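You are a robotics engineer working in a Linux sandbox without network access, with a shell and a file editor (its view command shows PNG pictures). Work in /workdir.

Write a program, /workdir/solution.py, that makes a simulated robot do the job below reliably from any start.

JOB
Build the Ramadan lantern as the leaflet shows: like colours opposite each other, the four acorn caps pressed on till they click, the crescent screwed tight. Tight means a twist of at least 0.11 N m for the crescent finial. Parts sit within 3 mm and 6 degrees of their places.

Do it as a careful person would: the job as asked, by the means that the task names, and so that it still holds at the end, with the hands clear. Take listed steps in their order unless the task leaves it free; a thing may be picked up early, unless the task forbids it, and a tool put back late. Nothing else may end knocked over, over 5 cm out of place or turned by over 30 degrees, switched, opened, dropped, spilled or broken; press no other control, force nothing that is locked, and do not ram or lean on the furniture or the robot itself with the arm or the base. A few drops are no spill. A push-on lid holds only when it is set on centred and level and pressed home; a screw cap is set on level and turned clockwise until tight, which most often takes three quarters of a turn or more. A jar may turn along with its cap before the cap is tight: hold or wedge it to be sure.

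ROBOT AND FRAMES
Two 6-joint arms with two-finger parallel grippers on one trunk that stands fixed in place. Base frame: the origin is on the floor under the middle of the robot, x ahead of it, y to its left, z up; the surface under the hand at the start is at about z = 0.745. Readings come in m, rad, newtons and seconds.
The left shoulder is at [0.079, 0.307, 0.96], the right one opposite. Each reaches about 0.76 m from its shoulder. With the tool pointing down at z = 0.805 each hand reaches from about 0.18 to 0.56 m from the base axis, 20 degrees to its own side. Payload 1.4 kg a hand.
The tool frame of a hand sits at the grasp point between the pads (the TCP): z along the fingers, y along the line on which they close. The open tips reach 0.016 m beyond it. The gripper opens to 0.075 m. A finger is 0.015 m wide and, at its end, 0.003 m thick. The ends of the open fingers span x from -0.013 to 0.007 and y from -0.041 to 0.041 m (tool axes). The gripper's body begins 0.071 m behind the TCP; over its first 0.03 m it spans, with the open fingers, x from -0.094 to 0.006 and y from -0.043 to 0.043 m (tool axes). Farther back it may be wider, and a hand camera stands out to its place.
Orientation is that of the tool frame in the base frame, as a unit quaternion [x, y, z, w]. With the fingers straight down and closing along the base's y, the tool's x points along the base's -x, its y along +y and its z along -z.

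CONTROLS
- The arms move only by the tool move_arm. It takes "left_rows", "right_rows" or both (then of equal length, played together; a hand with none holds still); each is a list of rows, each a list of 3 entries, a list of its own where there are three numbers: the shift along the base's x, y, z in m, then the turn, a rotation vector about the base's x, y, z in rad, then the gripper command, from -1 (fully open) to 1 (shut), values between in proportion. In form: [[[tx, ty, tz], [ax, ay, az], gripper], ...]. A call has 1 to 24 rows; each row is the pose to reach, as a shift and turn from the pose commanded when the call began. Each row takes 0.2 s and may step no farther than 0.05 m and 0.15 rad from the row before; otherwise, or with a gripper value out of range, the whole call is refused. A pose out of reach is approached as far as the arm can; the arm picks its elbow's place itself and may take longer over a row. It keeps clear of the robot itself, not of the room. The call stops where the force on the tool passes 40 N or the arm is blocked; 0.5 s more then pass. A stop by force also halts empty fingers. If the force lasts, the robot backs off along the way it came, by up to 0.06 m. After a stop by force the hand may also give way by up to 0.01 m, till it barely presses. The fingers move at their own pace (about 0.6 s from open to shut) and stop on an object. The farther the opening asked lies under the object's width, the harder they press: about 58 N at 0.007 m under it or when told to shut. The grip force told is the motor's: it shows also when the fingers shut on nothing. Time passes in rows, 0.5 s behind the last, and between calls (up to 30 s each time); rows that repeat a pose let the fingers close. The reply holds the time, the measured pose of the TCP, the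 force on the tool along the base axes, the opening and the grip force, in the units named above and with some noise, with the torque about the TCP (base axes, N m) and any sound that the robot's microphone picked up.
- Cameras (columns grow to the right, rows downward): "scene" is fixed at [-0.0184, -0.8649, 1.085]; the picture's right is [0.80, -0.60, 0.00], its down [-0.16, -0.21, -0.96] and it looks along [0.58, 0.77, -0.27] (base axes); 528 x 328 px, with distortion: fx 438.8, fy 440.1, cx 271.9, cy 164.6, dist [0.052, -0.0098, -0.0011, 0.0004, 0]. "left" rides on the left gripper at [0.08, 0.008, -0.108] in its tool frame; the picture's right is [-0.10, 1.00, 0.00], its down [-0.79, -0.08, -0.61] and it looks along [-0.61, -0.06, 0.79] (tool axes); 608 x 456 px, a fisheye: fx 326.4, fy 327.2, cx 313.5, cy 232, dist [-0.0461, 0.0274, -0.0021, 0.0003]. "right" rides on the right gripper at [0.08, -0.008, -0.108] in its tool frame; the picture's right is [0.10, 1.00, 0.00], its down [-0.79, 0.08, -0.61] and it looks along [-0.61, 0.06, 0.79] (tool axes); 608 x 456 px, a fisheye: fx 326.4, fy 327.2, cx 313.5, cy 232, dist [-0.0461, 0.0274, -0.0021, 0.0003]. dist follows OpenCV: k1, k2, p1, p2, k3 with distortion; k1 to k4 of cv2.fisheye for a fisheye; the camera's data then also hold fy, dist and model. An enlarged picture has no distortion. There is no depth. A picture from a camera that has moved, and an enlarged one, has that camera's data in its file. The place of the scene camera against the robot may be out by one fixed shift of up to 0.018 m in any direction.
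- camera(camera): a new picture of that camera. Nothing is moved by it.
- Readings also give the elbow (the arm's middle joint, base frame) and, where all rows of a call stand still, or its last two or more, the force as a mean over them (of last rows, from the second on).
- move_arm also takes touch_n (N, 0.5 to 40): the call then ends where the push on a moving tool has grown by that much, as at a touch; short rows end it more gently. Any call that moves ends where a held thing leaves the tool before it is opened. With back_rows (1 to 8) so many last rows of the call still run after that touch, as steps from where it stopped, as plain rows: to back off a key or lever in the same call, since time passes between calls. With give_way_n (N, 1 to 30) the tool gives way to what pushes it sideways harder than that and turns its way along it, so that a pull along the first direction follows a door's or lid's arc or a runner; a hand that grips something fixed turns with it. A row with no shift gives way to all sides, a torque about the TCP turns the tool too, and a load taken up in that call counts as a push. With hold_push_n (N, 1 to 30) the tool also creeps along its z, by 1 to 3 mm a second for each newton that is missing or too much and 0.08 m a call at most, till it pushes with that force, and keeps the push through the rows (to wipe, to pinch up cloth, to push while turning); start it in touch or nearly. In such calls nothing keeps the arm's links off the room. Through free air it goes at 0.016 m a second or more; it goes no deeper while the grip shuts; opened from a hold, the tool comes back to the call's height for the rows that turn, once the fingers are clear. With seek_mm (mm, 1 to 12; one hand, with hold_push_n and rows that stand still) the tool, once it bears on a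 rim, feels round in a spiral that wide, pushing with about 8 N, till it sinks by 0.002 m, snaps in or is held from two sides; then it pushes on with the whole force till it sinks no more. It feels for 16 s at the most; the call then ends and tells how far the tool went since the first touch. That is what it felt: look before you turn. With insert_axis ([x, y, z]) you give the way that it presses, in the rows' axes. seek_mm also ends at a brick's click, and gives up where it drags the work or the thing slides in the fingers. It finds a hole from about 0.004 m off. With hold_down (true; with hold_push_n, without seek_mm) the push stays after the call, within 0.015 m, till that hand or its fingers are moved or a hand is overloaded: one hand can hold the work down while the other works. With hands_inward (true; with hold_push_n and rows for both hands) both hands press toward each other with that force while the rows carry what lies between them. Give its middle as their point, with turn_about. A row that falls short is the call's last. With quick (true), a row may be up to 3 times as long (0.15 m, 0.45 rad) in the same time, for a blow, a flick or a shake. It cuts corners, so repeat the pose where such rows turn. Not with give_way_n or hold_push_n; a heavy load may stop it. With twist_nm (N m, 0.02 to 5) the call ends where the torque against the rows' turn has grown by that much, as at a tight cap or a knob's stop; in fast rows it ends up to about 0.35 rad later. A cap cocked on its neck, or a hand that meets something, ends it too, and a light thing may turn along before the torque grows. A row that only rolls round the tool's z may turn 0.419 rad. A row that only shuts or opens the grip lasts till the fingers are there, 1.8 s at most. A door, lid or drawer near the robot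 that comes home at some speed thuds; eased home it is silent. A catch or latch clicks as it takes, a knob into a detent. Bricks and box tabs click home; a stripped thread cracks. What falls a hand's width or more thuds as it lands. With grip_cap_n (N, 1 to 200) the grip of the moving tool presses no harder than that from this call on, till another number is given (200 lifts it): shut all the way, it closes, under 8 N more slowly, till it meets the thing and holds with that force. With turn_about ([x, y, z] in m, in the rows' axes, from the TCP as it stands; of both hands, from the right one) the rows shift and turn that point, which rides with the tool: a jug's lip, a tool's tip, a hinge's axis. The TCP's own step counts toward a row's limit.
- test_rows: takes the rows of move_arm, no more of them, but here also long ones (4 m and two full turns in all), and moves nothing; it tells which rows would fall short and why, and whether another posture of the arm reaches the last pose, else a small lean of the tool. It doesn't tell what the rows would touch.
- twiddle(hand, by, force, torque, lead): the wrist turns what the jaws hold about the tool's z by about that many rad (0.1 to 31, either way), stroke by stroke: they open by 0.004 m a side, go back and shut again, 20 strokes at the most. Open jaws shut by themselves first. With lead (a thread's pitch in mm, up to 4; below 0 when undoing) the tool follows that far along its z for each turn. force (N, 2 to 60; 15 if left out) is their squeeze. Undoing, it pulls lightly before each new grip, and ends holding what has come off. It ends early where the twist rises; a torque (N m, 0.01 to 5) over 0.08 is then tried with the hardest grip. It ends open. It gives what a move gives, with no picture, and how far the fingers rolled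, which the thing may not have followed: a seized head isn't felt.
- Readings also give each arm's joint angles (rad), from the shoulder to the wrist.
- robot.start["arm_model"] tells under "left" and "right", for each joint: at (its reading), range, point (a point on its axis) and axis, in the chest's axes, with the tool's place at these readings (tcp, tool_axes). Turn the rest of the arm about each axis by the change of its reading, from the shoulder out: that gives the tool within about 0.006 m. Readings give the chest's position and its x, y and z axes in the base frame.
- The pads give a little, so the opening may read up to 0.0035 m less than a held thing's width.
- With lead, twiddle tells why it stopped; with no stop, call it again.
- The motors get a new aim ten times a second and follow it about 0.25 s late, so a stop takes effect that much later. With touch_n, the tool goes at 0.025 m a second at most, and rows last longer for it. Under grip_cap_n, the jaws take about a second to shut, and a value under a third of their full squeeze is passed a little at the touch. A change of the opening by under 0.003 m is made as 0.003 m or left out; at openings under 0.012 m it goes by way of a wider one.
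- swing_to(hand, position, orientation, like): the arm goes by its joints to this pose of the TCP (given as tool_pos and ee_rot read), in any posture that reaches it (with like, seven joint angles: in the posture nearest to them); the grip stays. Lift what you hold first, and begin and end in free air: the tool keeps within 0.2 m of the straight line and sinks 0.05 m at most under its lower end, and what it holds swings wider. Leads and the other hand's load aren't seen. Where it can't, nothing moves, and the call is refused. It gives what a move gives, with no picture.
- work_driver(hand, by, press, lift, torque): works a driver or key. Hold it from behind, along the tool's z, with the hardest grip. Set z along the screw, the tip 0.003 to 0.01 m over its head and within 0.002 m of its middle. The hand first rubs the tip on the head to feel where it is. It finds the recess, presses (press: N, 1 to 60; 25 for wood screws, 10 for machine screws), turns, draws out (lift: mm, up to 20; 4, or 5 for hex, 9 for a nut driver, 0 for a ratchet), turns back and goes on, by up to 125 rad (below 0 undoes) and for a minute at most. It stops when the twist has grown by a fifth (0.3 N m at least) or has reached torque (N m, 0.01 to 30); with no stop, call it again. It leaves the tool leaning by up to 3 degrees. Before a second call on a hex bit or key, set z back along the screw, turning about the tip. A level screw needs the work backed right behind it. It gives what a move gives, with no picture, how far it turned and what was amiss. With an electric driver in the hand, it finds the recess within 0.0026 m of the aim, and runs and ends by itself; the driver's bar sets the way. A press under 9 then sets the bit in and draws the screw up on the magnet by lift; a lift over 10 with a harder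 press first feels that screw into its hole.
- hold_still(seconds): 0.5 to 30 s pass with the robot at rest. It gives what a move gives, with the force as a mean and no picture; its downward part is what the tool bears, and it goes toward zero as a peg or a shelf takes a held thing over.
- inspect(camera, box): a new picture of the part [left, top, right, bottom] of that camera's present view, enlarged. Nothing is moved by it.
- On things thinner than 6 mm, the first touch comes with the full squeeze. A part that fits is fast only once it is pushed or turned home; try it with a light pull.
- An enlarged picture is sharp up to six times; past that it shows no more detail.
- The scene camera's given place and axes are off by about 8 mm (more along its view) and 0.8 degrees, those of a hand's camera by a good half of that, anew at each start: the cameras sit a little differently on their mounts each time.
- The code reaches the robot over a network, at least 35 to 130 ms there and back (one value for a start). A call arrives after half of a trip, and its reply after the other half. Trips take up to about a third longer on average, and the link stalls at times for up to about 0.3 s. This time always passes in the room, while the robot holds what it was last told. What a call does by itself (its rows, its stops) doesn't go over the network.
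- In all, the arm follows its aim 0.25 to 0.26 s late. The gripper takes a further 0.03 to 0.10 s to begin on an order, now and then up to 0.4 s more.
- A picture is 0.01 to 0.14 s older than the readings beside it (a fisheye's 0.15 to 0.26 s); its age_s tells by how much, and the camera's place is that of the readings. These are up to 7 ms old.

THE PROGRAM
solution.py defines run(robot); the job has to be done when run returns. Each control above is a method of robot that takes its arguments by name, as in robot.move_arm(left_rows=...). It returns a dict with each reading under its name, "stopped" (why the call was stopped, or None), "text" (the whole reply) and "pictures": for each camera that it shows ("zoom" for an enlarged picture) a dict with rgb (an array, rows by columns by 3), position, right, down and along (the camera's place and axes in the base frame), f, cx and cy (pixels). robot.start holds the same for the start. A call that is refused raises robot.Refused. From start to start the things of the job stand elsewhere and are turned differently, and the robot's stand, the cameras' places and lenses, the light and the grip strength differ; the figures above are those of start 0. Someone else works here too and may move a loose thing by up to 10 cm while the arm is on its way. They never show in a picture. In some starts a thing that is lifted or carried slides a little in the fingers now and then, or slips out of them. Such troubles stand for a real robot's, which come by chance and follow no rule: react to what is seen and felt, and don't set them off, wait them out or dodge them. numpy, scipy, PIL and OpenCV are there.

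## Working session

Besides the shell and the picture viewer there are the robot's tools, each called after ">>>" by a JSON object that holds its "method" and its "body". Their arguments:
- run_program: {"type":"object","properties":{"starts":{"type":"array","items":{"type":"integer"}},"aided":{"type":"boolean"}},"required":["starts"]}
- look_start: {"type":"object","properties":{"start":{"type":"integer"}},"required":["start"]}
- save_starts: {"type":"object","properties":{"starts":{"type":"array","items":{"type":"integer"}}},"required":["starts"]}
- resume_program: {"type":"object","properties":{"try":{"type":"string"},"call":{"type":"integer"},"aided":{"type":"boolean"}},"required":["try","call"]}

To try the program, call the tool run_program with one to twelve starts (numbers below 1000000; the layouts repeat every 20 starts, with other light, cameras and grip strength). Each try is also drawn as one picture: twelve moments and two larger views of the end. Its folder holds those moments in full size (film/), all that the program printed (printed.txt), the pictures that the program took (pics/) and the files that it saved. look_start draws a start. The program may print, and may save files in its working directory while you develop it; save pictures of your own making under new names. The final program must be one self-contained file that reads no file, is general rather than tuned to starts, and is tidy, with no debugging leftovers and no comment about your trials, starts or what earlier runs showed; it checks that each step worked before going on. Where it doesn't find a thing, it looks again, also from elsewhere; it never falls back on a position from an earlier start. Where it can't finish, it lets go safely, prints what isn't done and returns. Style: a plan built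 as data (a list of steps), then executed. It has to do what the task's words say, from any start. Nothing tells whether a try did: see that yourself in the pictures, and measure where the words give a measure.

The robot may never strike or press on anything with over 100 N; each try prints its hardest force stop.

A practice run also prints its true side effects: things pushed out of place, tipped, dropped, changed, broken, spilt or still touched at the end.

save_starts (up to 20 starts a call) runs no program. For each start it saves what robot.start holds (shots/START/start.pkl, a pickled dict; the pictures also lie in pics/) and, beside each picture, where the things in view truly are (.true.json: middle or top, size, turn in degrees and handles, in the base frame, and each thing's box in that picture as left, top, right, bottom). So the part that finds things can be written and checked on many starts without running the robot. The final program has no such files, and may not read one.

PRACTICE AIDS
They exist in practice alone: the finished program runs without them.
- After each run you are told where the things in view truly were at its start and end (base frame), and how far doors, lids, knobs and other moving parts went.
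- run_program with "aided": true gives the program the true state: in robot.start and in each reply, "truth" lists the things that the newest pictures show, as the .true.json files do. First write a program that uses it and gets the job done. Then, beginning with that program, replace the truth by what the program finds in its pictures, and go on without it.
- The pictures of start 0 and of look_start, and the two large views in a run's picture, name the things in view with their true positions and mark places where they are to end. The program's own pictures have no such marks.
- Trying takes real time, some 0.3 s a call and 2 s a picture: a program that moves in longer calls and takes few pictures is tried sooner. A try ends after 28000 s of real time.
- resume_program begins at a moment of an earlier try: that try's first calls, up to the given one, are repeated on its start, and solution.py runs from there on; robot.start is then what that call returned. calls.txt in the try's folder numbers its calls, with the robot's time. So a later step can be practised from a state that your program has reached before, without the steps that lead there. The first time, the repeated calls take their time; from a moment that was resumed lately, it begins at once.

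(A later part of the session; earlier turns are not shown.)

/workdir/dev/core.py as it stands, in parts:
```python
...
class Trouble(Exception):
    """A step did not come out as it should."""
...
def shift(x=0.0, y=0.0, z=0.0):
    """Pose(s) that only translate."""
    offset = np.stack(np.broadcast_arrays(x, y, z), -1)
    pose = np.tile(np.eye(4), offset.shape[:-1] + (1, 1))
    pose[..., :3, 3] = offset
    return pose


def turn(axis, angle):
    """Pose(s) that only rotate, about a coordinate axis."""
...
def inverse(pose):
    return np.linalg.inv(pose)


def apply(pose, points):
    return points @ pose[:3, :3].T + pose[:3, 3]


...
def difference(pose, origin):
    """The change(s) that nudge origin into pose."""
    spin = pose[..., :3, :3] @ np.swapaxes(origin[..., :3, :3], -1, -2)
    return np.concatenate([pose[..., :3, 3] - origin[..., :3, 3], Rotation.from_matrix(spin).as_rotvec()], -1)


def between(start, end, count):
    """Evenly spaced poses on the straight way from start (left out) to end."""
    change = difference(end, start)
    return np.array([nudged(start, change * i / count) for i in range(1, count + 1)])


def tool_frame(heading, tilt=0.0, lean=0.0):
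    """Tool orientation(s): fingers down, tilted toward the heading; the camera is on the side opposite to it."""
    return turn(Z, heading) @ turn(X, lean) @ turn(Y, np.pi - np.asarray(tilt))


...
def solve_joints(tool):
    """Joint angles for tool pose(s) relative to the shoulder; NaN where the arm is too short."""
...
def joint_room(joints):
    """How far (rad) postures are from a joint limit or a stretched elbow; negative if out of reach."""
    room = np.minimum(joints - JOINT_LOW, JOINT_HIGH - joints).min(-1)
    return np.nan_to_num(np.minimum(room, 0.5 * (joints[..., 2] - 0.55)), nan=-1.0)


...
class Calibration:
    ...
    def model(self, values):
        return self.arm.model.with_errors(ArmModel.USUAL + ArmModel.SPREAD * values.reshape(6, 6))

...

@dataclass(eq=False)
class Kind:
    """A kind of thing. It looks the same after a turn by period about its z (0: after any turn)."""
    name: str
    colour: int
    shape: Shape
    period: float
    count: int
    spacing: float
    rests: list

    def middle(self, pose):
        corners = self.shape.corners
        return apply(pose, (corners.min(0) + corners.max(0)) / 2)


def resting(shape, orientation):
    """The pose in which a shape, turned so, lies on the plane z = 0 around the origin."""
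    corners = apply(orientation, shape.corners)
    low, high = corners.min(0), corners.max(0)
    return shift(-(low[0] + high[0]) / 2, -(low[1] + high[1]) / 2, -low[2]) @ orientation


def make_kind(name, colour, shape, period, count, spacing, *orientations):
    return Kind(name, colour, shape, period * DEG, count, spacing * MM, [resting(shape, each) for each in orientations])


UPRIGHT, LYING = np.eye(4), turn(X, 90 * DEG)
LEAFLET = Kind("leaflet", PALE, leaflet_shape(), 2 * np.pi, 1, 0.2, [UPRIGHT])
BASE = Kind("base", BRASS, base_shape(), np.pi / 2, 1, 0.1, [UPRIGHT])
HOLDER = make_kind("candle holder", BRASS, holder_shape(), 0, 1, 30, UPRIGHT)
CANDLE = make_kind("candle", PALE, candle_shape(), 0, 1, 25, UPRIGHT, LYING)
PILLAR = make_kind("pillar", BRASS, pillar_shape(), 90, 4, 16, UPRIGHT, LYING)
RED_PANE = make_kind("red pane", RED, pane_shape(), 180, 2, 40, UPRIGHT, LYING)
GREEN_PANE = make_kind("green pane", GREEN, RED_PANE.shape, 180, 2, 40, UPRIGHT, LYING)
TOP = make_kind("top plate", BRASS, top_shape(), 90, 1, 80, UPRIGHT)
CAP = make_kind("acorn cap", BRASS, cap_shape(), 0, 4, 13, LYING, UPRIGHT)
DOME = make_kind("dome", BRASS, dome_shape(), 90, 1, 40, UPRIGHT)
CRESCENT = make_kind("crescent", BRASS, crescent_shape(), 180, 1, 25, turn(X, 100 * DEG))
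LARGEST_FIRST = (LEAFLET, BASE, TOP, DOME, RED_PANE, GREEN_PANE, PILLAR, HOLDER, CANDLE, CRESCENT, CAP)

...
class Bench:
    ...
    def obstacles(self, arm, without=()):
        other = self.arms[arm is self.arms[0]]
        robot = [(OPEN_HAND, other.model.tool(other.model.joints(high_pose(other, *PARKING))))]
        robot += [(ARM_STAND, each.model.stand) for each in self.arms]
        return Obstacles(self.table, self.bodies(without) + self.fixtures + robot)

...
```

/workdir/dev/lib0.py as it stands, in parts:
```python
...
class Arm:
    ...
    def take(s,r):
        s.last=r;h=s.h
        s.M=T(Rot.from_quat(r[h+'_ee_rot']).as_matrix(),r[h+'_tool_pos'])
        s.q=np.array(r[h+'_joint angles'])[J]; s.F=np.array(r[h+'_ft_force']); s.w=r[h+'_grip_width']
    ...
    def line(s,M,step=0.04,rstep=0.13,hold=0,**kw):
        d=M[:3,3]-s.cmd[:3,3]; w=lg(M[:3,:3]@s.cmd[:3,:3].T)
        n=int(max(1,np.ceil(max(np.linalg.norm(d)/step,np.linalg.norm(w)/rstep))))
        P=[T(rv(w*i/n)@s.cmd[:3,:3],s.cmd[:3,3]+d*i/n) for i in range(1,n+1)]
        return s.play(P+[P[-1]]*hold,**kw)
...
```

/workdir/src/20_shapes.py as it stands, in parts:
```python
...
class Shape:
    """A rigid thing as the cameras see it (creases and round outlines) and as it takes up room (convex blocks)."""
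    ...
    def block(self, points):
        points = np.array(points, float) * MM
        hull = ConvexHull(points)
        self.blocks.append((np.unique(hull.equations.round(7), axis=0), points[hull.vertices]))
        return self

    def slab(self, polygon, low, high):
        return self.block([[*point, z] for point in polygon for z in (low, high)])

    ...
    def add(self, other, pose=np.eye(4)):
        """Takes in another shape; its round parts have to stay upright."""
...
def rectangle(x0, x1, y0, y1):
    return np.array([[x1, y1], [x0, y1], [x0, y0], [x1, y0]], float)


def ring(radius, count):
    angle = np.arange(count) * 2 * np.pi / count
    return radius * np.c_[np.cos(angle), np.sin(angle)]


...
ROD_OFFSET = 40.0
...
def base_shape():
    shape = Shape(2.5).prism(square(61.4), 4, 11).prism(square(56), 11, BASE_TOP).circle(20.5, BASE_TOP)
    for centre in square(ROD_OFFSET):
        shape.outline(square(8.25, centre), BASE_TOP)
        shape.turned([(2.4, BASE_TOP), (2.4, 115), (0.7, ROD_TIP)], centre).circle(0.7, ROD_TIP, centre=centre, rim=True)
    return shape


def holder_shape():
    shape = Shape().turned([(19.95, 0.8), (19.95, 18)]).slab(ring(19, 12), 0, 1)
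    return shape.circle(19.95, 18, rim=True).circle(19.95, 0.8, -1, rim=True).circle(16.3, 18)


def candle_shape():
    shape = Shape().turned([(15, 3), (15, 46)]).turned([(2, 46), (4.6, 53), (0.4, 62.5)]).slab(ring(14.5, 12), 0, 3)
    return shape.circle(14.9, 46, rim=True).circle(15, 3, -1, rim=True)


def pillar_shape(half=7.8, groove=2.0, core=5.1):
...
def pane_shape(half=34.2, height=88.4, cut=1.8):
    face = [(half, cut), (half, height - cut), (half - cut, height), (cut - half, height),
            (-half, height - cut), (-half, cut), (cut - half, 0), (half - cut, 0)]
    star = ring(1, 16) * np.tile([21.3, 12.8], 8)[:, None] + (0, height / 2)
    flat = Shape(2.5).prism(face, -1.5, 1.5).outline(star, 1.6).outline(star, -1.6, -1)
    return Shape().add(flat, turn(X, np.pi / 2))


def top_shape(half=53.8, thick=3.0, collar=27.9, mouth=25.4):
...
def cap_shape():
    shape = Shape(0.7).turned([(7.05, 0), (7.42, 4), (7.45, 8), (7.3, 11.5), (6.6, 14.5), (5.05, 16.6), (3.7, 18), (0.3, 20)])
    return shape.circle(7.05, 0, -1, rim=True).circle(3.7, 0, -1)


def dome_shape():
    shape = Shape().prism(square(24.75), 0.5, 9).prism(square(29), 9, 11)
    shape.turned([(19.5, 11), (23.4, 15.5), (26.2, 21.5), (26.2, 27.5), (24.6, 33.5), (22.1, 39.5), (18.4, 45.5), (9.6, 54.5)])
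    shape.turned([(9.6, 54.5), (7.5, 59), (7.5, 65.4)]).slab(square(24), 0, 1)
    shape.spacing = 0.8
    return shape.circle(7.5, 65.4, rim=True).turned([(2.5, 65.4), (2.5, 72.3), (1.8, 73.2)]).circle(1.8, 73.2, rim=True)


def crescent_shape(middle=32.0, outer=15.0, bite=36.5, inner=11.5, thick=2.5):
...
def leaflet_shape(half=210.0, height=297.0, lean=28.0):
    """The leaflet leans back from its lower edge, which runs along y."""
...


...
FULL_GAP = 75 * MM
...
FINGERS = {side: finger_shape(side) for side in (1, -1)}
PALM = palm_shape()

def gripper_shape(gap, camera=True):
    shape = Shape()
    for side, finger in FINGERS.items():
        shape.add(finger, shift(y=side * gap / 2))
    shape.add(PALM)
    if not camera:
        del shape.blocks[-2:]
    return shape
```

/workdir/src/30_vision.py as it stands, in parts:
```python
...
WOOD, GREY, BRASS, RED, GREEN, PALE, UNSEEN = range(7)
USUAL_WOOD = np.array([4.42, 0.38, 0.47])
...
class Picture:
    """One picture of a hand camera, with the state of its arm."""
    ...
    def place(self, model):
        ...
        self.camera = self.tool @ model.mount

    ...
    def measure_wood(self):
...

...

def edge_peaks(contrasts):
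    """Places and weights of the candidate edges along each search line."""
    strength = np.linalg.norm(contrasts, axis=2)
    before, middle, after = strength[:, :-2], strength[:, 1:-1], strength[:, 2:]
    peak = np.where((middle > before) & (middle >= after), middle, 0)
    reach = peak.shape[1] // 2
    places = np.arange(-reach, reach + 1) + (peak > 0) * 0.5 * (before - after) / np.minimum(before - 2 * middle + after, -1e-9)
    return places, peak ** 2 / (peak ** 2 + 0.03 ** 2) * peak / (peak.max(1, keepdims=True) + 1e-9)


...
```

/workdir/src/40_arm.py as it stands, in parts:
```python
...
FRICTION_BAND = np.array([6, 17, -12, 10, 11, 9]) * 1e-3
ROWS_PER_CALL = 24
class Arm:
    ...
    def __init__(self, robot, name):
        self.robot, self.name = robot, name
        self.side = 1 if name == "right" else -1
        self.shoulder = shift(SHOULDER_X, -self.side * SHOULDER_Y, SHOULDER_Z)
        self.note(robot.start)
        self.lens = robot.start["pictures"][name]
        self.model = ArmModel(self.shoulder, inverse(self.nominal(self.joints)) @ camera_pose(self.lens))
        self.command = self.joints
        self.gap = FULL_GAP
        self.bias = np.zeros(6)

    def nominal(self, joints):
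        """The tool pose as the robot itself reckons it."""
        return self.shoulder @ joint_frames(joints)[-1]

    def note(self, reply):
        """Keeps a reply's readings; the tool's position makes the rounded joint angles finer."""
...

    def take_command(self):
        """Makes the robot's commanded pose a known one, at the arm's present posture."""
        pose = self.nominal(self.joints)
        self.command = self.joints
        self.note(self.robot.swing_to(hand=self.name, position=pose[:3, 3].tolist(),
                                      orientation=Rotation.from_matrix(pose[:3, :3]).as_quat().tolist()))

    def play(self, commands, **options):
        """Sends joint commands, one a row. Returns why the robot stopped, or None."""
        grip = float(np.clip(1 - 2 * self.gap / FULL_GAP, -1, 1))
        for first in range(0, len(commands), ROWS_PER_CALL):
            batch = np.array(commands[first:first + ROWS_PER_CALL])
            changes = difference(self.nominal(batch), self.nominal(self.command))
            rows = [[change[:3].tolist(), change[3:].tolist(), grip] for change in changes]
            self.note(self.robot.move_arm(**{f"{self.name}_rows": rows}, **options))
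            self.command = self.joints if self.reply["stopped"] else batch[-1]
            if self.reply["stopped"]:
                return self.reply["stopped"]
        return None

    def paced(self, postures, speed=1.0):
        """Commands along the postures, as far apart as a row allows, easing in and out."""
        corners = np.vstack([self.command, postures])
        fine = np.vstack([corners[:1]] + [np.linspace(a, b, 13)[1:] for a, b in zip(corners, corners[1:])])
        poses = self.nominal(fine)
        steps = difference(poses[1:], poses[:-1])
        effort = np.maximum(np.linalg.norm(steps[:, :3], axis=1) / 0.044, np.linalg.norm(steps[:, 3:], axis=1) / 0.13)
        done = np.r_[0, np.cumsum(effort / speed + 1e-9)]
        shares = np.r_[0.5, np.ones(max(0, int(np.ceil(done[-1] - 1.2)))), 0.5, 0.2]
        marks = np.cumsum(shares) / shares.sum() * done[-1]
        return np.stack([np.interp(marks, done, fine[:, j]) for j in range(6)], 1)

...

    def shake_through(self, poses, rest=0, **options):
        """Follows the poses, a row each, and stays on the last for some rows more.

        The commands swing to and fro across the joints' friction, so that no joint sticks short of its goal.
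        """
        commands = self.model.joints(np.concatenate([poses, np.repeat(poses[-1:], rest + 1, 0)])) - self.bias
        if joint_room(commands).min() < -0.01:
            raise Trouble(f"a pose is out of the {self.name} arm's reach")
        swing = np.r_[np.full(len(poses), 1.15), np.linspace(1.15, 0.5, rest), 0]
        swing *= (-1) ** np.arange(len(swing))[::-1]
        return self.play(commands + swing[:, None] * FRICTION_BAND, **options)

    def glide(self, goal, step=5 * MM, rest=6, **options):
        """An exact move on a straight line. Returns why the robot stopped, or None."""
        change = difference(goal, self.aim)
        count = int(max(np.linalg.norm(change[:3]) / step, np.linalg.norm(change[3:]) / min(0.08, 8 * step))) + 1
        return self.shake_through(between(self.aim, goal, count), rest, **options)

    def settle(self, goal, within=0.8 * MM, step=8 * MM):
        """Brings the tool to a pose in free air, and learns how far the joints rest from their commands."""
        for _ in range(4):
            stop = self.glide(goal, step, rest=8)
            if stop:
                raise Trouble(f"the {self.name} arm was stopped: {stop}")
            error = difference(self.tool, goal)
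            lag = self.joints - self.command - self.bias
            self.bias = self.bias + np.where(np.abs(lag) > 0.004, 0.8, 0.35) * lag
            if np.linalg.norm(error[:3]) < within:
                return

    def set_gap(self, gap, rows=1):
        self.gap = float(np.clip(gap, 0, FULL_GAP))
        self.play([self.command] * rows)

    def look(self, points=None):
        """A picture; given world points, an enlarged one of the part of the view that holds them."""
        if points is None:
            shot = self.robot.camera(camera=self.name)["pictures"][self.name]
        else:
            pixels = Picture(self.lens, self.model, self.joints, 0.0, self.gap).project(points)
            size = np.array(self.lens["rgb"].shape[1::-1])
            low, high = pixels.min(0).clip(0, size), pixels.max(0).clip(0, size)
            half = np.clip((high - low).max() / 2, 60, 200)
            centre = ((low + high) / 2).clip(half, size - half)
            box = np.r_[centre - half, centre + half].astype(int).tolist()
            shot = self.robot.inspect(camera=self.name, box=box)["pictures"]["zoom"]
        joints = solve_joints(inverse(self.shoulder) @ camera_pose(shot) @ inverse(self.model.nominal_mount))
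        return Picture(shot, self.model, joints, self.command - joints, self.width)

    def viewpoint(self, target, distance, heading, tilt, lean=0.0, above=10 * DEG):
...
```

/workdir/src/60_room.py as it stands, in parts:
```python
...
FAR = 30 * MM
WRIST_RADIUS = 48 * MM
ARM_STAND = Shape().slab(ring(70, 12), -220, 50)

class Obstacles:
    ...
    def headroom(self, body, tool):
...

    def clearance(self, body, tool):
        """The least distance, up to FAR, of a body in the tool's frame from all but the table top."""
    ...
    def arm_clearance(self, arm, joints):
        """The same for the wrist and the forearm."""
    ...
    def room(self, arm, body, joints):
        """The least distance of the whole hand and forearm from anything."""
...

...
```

```bash
cd /workdir && export OMP_NUM_THREADS=1 OPENBLAS_NUM_THREADS=1
cat > src/57_kinds.py <<'E'
# ---------------------------------------------------------------------------- the parts

@dataclass(eq=False)
class Grip:
    """The tool's pose in a part's frame, with the part's width there and how far out on the pads it lies."""
    pose: np.ndarray
    width: float
    pad: float
    cost: float = 0.0

    @property
    def opening(self):
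        return min(FULL_GAP, max(self.width + 13 * MM, 18 * MM))

    @cached_property
    def fingers(self):
        return fingers_shape(self.opening)


def grips(contact, width, pad, tilts, best=0, across=0, cost=0.0):
    """Grips on one point of a part, from several tilts; the fingers close along its y, turned by `across`."""
    return [Grip(shift(*np.array(contact) * MM) @ tool_frame(across * DEG, tilt * DEG) @ shift(z=-pad * MM),
                 width * MM, pad * MM, cost + abs(tilt - best) / 100) for tilt in tilts]


@dataclass(eq=False)
class Kind:
    """A kind of thing. It looks the same after a turn by period about its z (0: after any turn)."""
    name: str
    colour: int
    shape: Shape
    period: float
    count: int
    spacing: float
    rests: list
    grips: list = field(default_factory=list)
    reversible: bool = False

    @cached_property
    def centre(self):
        return (self.shape.corners.min(0) + self.shape.corners.max(0)) / 2

    def middle(self, pose):
        return apply(pose, self.centre)

    def alike(self, pose):
        """The poses in which the thing fills the same room. Among those of a round one are the level ones."""
        if not self.period:
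            pose = pose @ turn(Z, np.arctan2(pose[2, 1], pose[2, 0]))
        poses = pose @ turn(Z, np.arange(0, 2 * np.pi - 0.01, self.period or 15 * DEG))
        if self.reversible:
            poses = np.concatenate([poses, poses @ shift(*2 * self.centre) @ turn(X, np.pi)])
        return poses


def resting(shape, orientation):
    """The pose in which a shape, turned so, lies on the plane z = 0 around the origin."""
    corners = apply(orientation, shape.corners)
    low, high = corners.min(0), corners.max(0)
    return shift(-(low[0] + high[0]) / 2, -(low[1] + high[1]) / 2, -low[2]) @ orientation


def part(name, colour, shape, period, count, spacing, orientations, all_grips, reversible=False):
    rests = [resting(shape, each) for each in orientations]
    return Kind(name, colour, shape, period * DEG, count, spacing * MM, rests, all_grips, reversible)


UPRIGHT, LYING = np.eye(4), turn(X, 90 * DEG)
LEAFLET = Kind("leaflet", PALE, leaflet_shape(), 2 * np.pi, 1, 0.2, [UPRIGHT])
BASE = Kind("base", BRASS, base_shape(), np.pi / 2, 1, 0.1, [UPRIGHT],
            [grip for across in range(0, 360, 45) for grip in grips((ROD_OFFSET, ROD_OFFSET, 75), 4.8, 2, (0, 15, 30), across=across)])
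HOLDER = part("candle holder", BRASS, holder_shape(), 0, 1, 30, [UPRIGHT],
              grips((0, 0, 13), 40, 11, range(-30, 46, 5)))
CANDLE = part("candle", PALE, candle_shape(), 0, 1, 25, [UPRIGHT, LYING],
              grips((0, 0, 37), 30, 8, range(-30, 71, 10)))
PILLAR = part("pillar", BRASS, pillar_shape(), 90, 4, 16, [UPRIGHT, LYING],
              grips((0, 0, 82), 15.6, 4, range(-20, 51, 10)) + grips((0, 0, 82), 15.6, 12, (65, 75, 85)), reversible=True)
PANE_GRIPS = grips((0, 0, 76), 3, 5, range(-30, 41, 10))
RED_PANE = part("red pane", RED, pane_shape(), 180, 2, 40, [UPRIGHT, LYING], PANE_GRIPS, reversible=True)
GREEN_PANE = part("green pane", GREEN, RED_PANE.shape, 180, 2, 40, [UPRIGHT, LYING], PANE_GRIPS, reversible=True)
TOP = part("top plate", BRASS, top_shape(), 90, 1, 80, [UPRIGHT],
           grips((0, 0, 11.5), 55.8, 10.5, range(-20, 41, 10)))
CAP = part("acorn cap", BRASS, cap_shape(), 0, 4, 13, [LYING, UPRIGHT],
           grips((0, 0, 9), 14.9, 12, range(60, 131, 5), best=70) + grips((0, 0, 9), 14.9, 12, range(-130, -49, 10), best=-55, cost=0.5)
           + grips((0, 0, 9), 14.9, 10, (0, 15, 30)))
DOME = part("dome", BRASS, dome_shape(), 90, 1, 40, [UPRIGHT],
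            grips((0, 0, 10), 58, 10, range(-20, 41, 10)))
CRESCENT = part("crescent", BRASS, crescent_shape(), 180, 1, 25, [turn(X, 100 * DEG)],
                grips((0, 0, 6), 16.9, 12, range(80, 141, 5), best=90, across=90)
                + grips((0, 0, 6), 16.9, 12, range(-130, -59, 5), best=-65, across=90, cost=0.3))
LARGEST_FIRST = (LEAFLET, BASE, TOP, DOME, RED_PANE, GREEN_PANE, PILLAR, HOLDER, CANDLE, CRESCENT, CAP)
E
python3 - <<'E'
p='/workdir/src/20_shapes.py';s=open(p).read()
a=s.index('def gripper_shape')
s=s[:a]+'''def fingers_shape(gap):
    shape = Shape()
    for side, finger in FINGERS.items():
        shape.add(finger, shift(y=side * gap / 2))
    return shape


def gripper_shape(gap, camera=True):
    shape = fingers_shape(gap).add(PALM)
    if not camera:
        del shape.blocks[-2:]
    return shape
'''
open(p,'w').write(s)

p='/workdir/src/30_vision.py';s=open(p).read()
s=s.replace('''def edge_peaks(''','''def spread_about(frame, pose, millimetres, degrees):
    """The same for a pose that may be off by shifts along, and turns about, the axes of another frame."""
    axes, lever = frame[:3, :3], pose[:3, 3] - frame[:3, 3]
    root = np.block([[axes, np.cross(axes.T, lever).T], [np.zeros((3, 3)), axes]])
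    return root * np.r_[np.array(millimetres) * MM, np.array(degrees) * DEG]


def edge_peaks(''')
open(p,'w').write(s)

p='/workdir/src/60_room.py';s=open(p).read()
s=s.replace("ARM_STAND = Shape().slab(ring(70, 12), -220, 50)","ARM_STAND = Shape().slab(ring(70, 12), -70, 50).slab(rectangle(-60, 85, -300, 300), -220, -65)")
s+='''

@dataclass(eq=False)
class Hold:
    """One way to have a part in the hand at a place."""
    cost: float
    arm: Arm
    grip: Grip
    pose: np.ndarray

    @property
    def tool(self):
        return self.pose @ self.grip.pose


def lifts(height):
    """Moves that raise a pose by up to that height."""
    return shift(z=np.linspace(0, height, int(height / 0.022) + 2))


def best_hold(arm, grip, poses, moves, obstacles):
    """The easiest hold on a part in any of these poses that allows all the moves; None if there is none."""
    tools = moves[:, None] @ poses @ grip.pose
    postures = solve_joints(inverse(arm.model.stand) @ tools) - arm.model.errors[0]
    rooms = joint_room(postures).min(0)
    costs = 0.05 / rooms.clip(0.01) + 0.2 * postures[0, :, 4] ** 2 + 3 * np.abs(tools[0, :, 2, 1])
    best = None
    for index in sorted(np.flatnonzero((rooms > 0.06) & (tools[0, :, 2, 2] < 0.3)), key=costs.__getitem__):
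        if best and costs[index] + 0.3 > best.cost:
            break
        fingers = palm = FAR
        for tool, joints in zip(tools[:, index], postures[:, index]):
            fingers = min(fingers, obstacles.headroom(grip.fingers, tool) * 3 + 2 * MM)
            palm = min(palm, obstacles.headroom(PALM, tool))
            if fingers > 0.7 * MM and palm > 4 * MM:
                fingers = min(fingers, obstacles.clearance(grip.fingers, tool))
                palm = min(palm, obstacles.clearance(PALM, tool), obstacles.arm_clearance(arm, joints))
            if fingers < 0.7 * MM or palm < 4 * MM:
                break
        else:
            cost = costs[index] + 1.5 * MM / fingers + 7 * MM / palm
            if not best or cost < best.cost:
                best = Hold(cost, arm, grip, poses[index])
    return best


def best_pair(takes, gives):
    """The cheapest two holds with the same arm and grip, as (cost, take, give)."""
    pairs = [(take.cost + give.cost + take.grip.cost, take, give) for take in takes for give in gives
             if take.arm is give.arm and take.grip is give.grip]
    return min(pairs, key=lambda pair: pair[0], default=(np.inf, None, None))
'''
open(p,'w').write(s)

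p='/workdir/src/40_arm.py';s=open(p).read()
s=s.replace('''        self.bias = np.zeros(6)

    def nominal''','''        self.bias = np.zeros(6)
        self.command_known = False
        self.wood = USUAL_WOOD
        self.heard = ""

    def nominal''')
a=s.index('    def take_command');b=s.index('    def paced')
s=s[:a]+'''    def take_command(self):
        """Makes the robot's commanded pose a known one, at the arm's present posture. Needs free air."""
        pose = self.nominal(self.joints)
        try:
            reply = self.robot.swing_to(hand=self.name, position=pose[:3, 3].tolist(),
                                        orientation=Rotation.from_matrix(pose[:3, :3]).as_quat().tolist())
        except self.robot.Refused:
            return
        self.command, self.command_known, self.bias = self.joints, not reply["stopped"], np.zeros(6)
        self.note(reply)

    def play(self, commands, **options):
        """Sends joint commands, one a row. Returns why the robot stopped, or None."""
        grip = float(np.clip(1 - 2 * self.gap / FULL_GAP, -1, 1))
        for first in range(0, len(commands), ROWS_PER_CALL):
            batch = np.array(commands[first:first + ROWS_PER_CALL])
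            changes = difference(self.nominal(batch), self.nominal(self.command))
            rows = [[change[:3].tolist(), change[3:].tolist(), grip] for change in changes]
            self.note(self.robot.move_arm(**{f"{self.name}_rows": rows}, **options))
            self.heard += self.reply["text"]
            short = "out of reach" in self.reply["text"]
            stop = self.reply["stopped"] or ("it fell short" if short and np.abs(batch[-1] - self.joints).max() > 0.04 else None)
            self.command_known &= not (stop or short)
            self.command = self.joints if stop else batch[-1]
            if stop:
                return stop
        return None

'''+s[b:]
s=s.replace('''    def shake_through(self, poses, rest=0, **options):
        """Follows the poses, a row each, and stays on the last for some rows more.
''','''    def shake_through(self, poses, rest=0, strain=0.0):
        """Follows the poses, a row each, and stays on the last for some rows more.
''')
s=s.replace('''        return self.play(commands + swing[:, None] * FRICTION_BAND, **options)

    def glide(self, goal, step=5 * MM, rest=6, **options):
        """An exact move on a straight line. Returns why the robot stopped, or None."""''','''        stop = self.play(commands + strain + swing[:, None] * FRICTION_BAND)
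        if stop:
            raise Trouble(f"the {self.name} arm was stopped: {stop}")

    def glide(self, goal, step=5 * MM, rest=6):
        """An exact move on a straight line."""''')
s=s.replace("        return self.shake_through(between(self.aim, goal, count), rest, **options)","        self.shake_through(between(self.aim, goal, count), rest)")
s=s.replace('''            stop = self.glide(goal, step, rest=8)
            if stop:
                raise Trouble(f"the {self.name} arm was stopped: {stop}")
''','''            self.glide(goal, step, rest=8)
''')
s=s.replace('''    def set_gap(self''','''    def strain_for(self, force):
        """By how much the commands have to pass the joints for the tool to push with that force."""
        places = self.nominal(self.joints + np.vstack([np.zeros(6), 1e-5 * np.eye(6)]))[:, :3, 3]
        return (places[1:] - places[0]) / 1e-5 @ force / JOINT_STIFFNESS

    def relax(self):
        """Takes the push off the tool, where it stands."""
        self.bias = np.zeros(6)
        self.play(self.paced([self.joints], 0.3))

    def set_gap(self''')
s=s.replace("        return Picture(shot, self.model, joints, self.command - joints, self.width)\n",'''        picture = Picture(shot, self.model, joints, self.command - joints, self.width, self.wood)
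        if points is None:
            self.wood = picture.measure_wood()
        return picture
''')
open(p,'w').write(s)
E
sed -n '/def settle/,/def strain_for/p' src/40_arm.py
```

```text
    def settle(self, goal, within=0.8 * MM, step=8 * MM):
        """Brings the tool to a pose in free air, and learns how far the joints rest from their commands."""
        for _ in range(4):
            self.glide(goal, step, rest=8)
            error = difference(self.tool, goal)
            lag = self.joints - self.command - self.bias
            self.bias = self.bias + np.where(np.abs(lag) > 0.004, 0.8, 0.35) * lag
            if np.linalg.norm(error[:3]) < within:
                return

    def strain_for(self, force):
```

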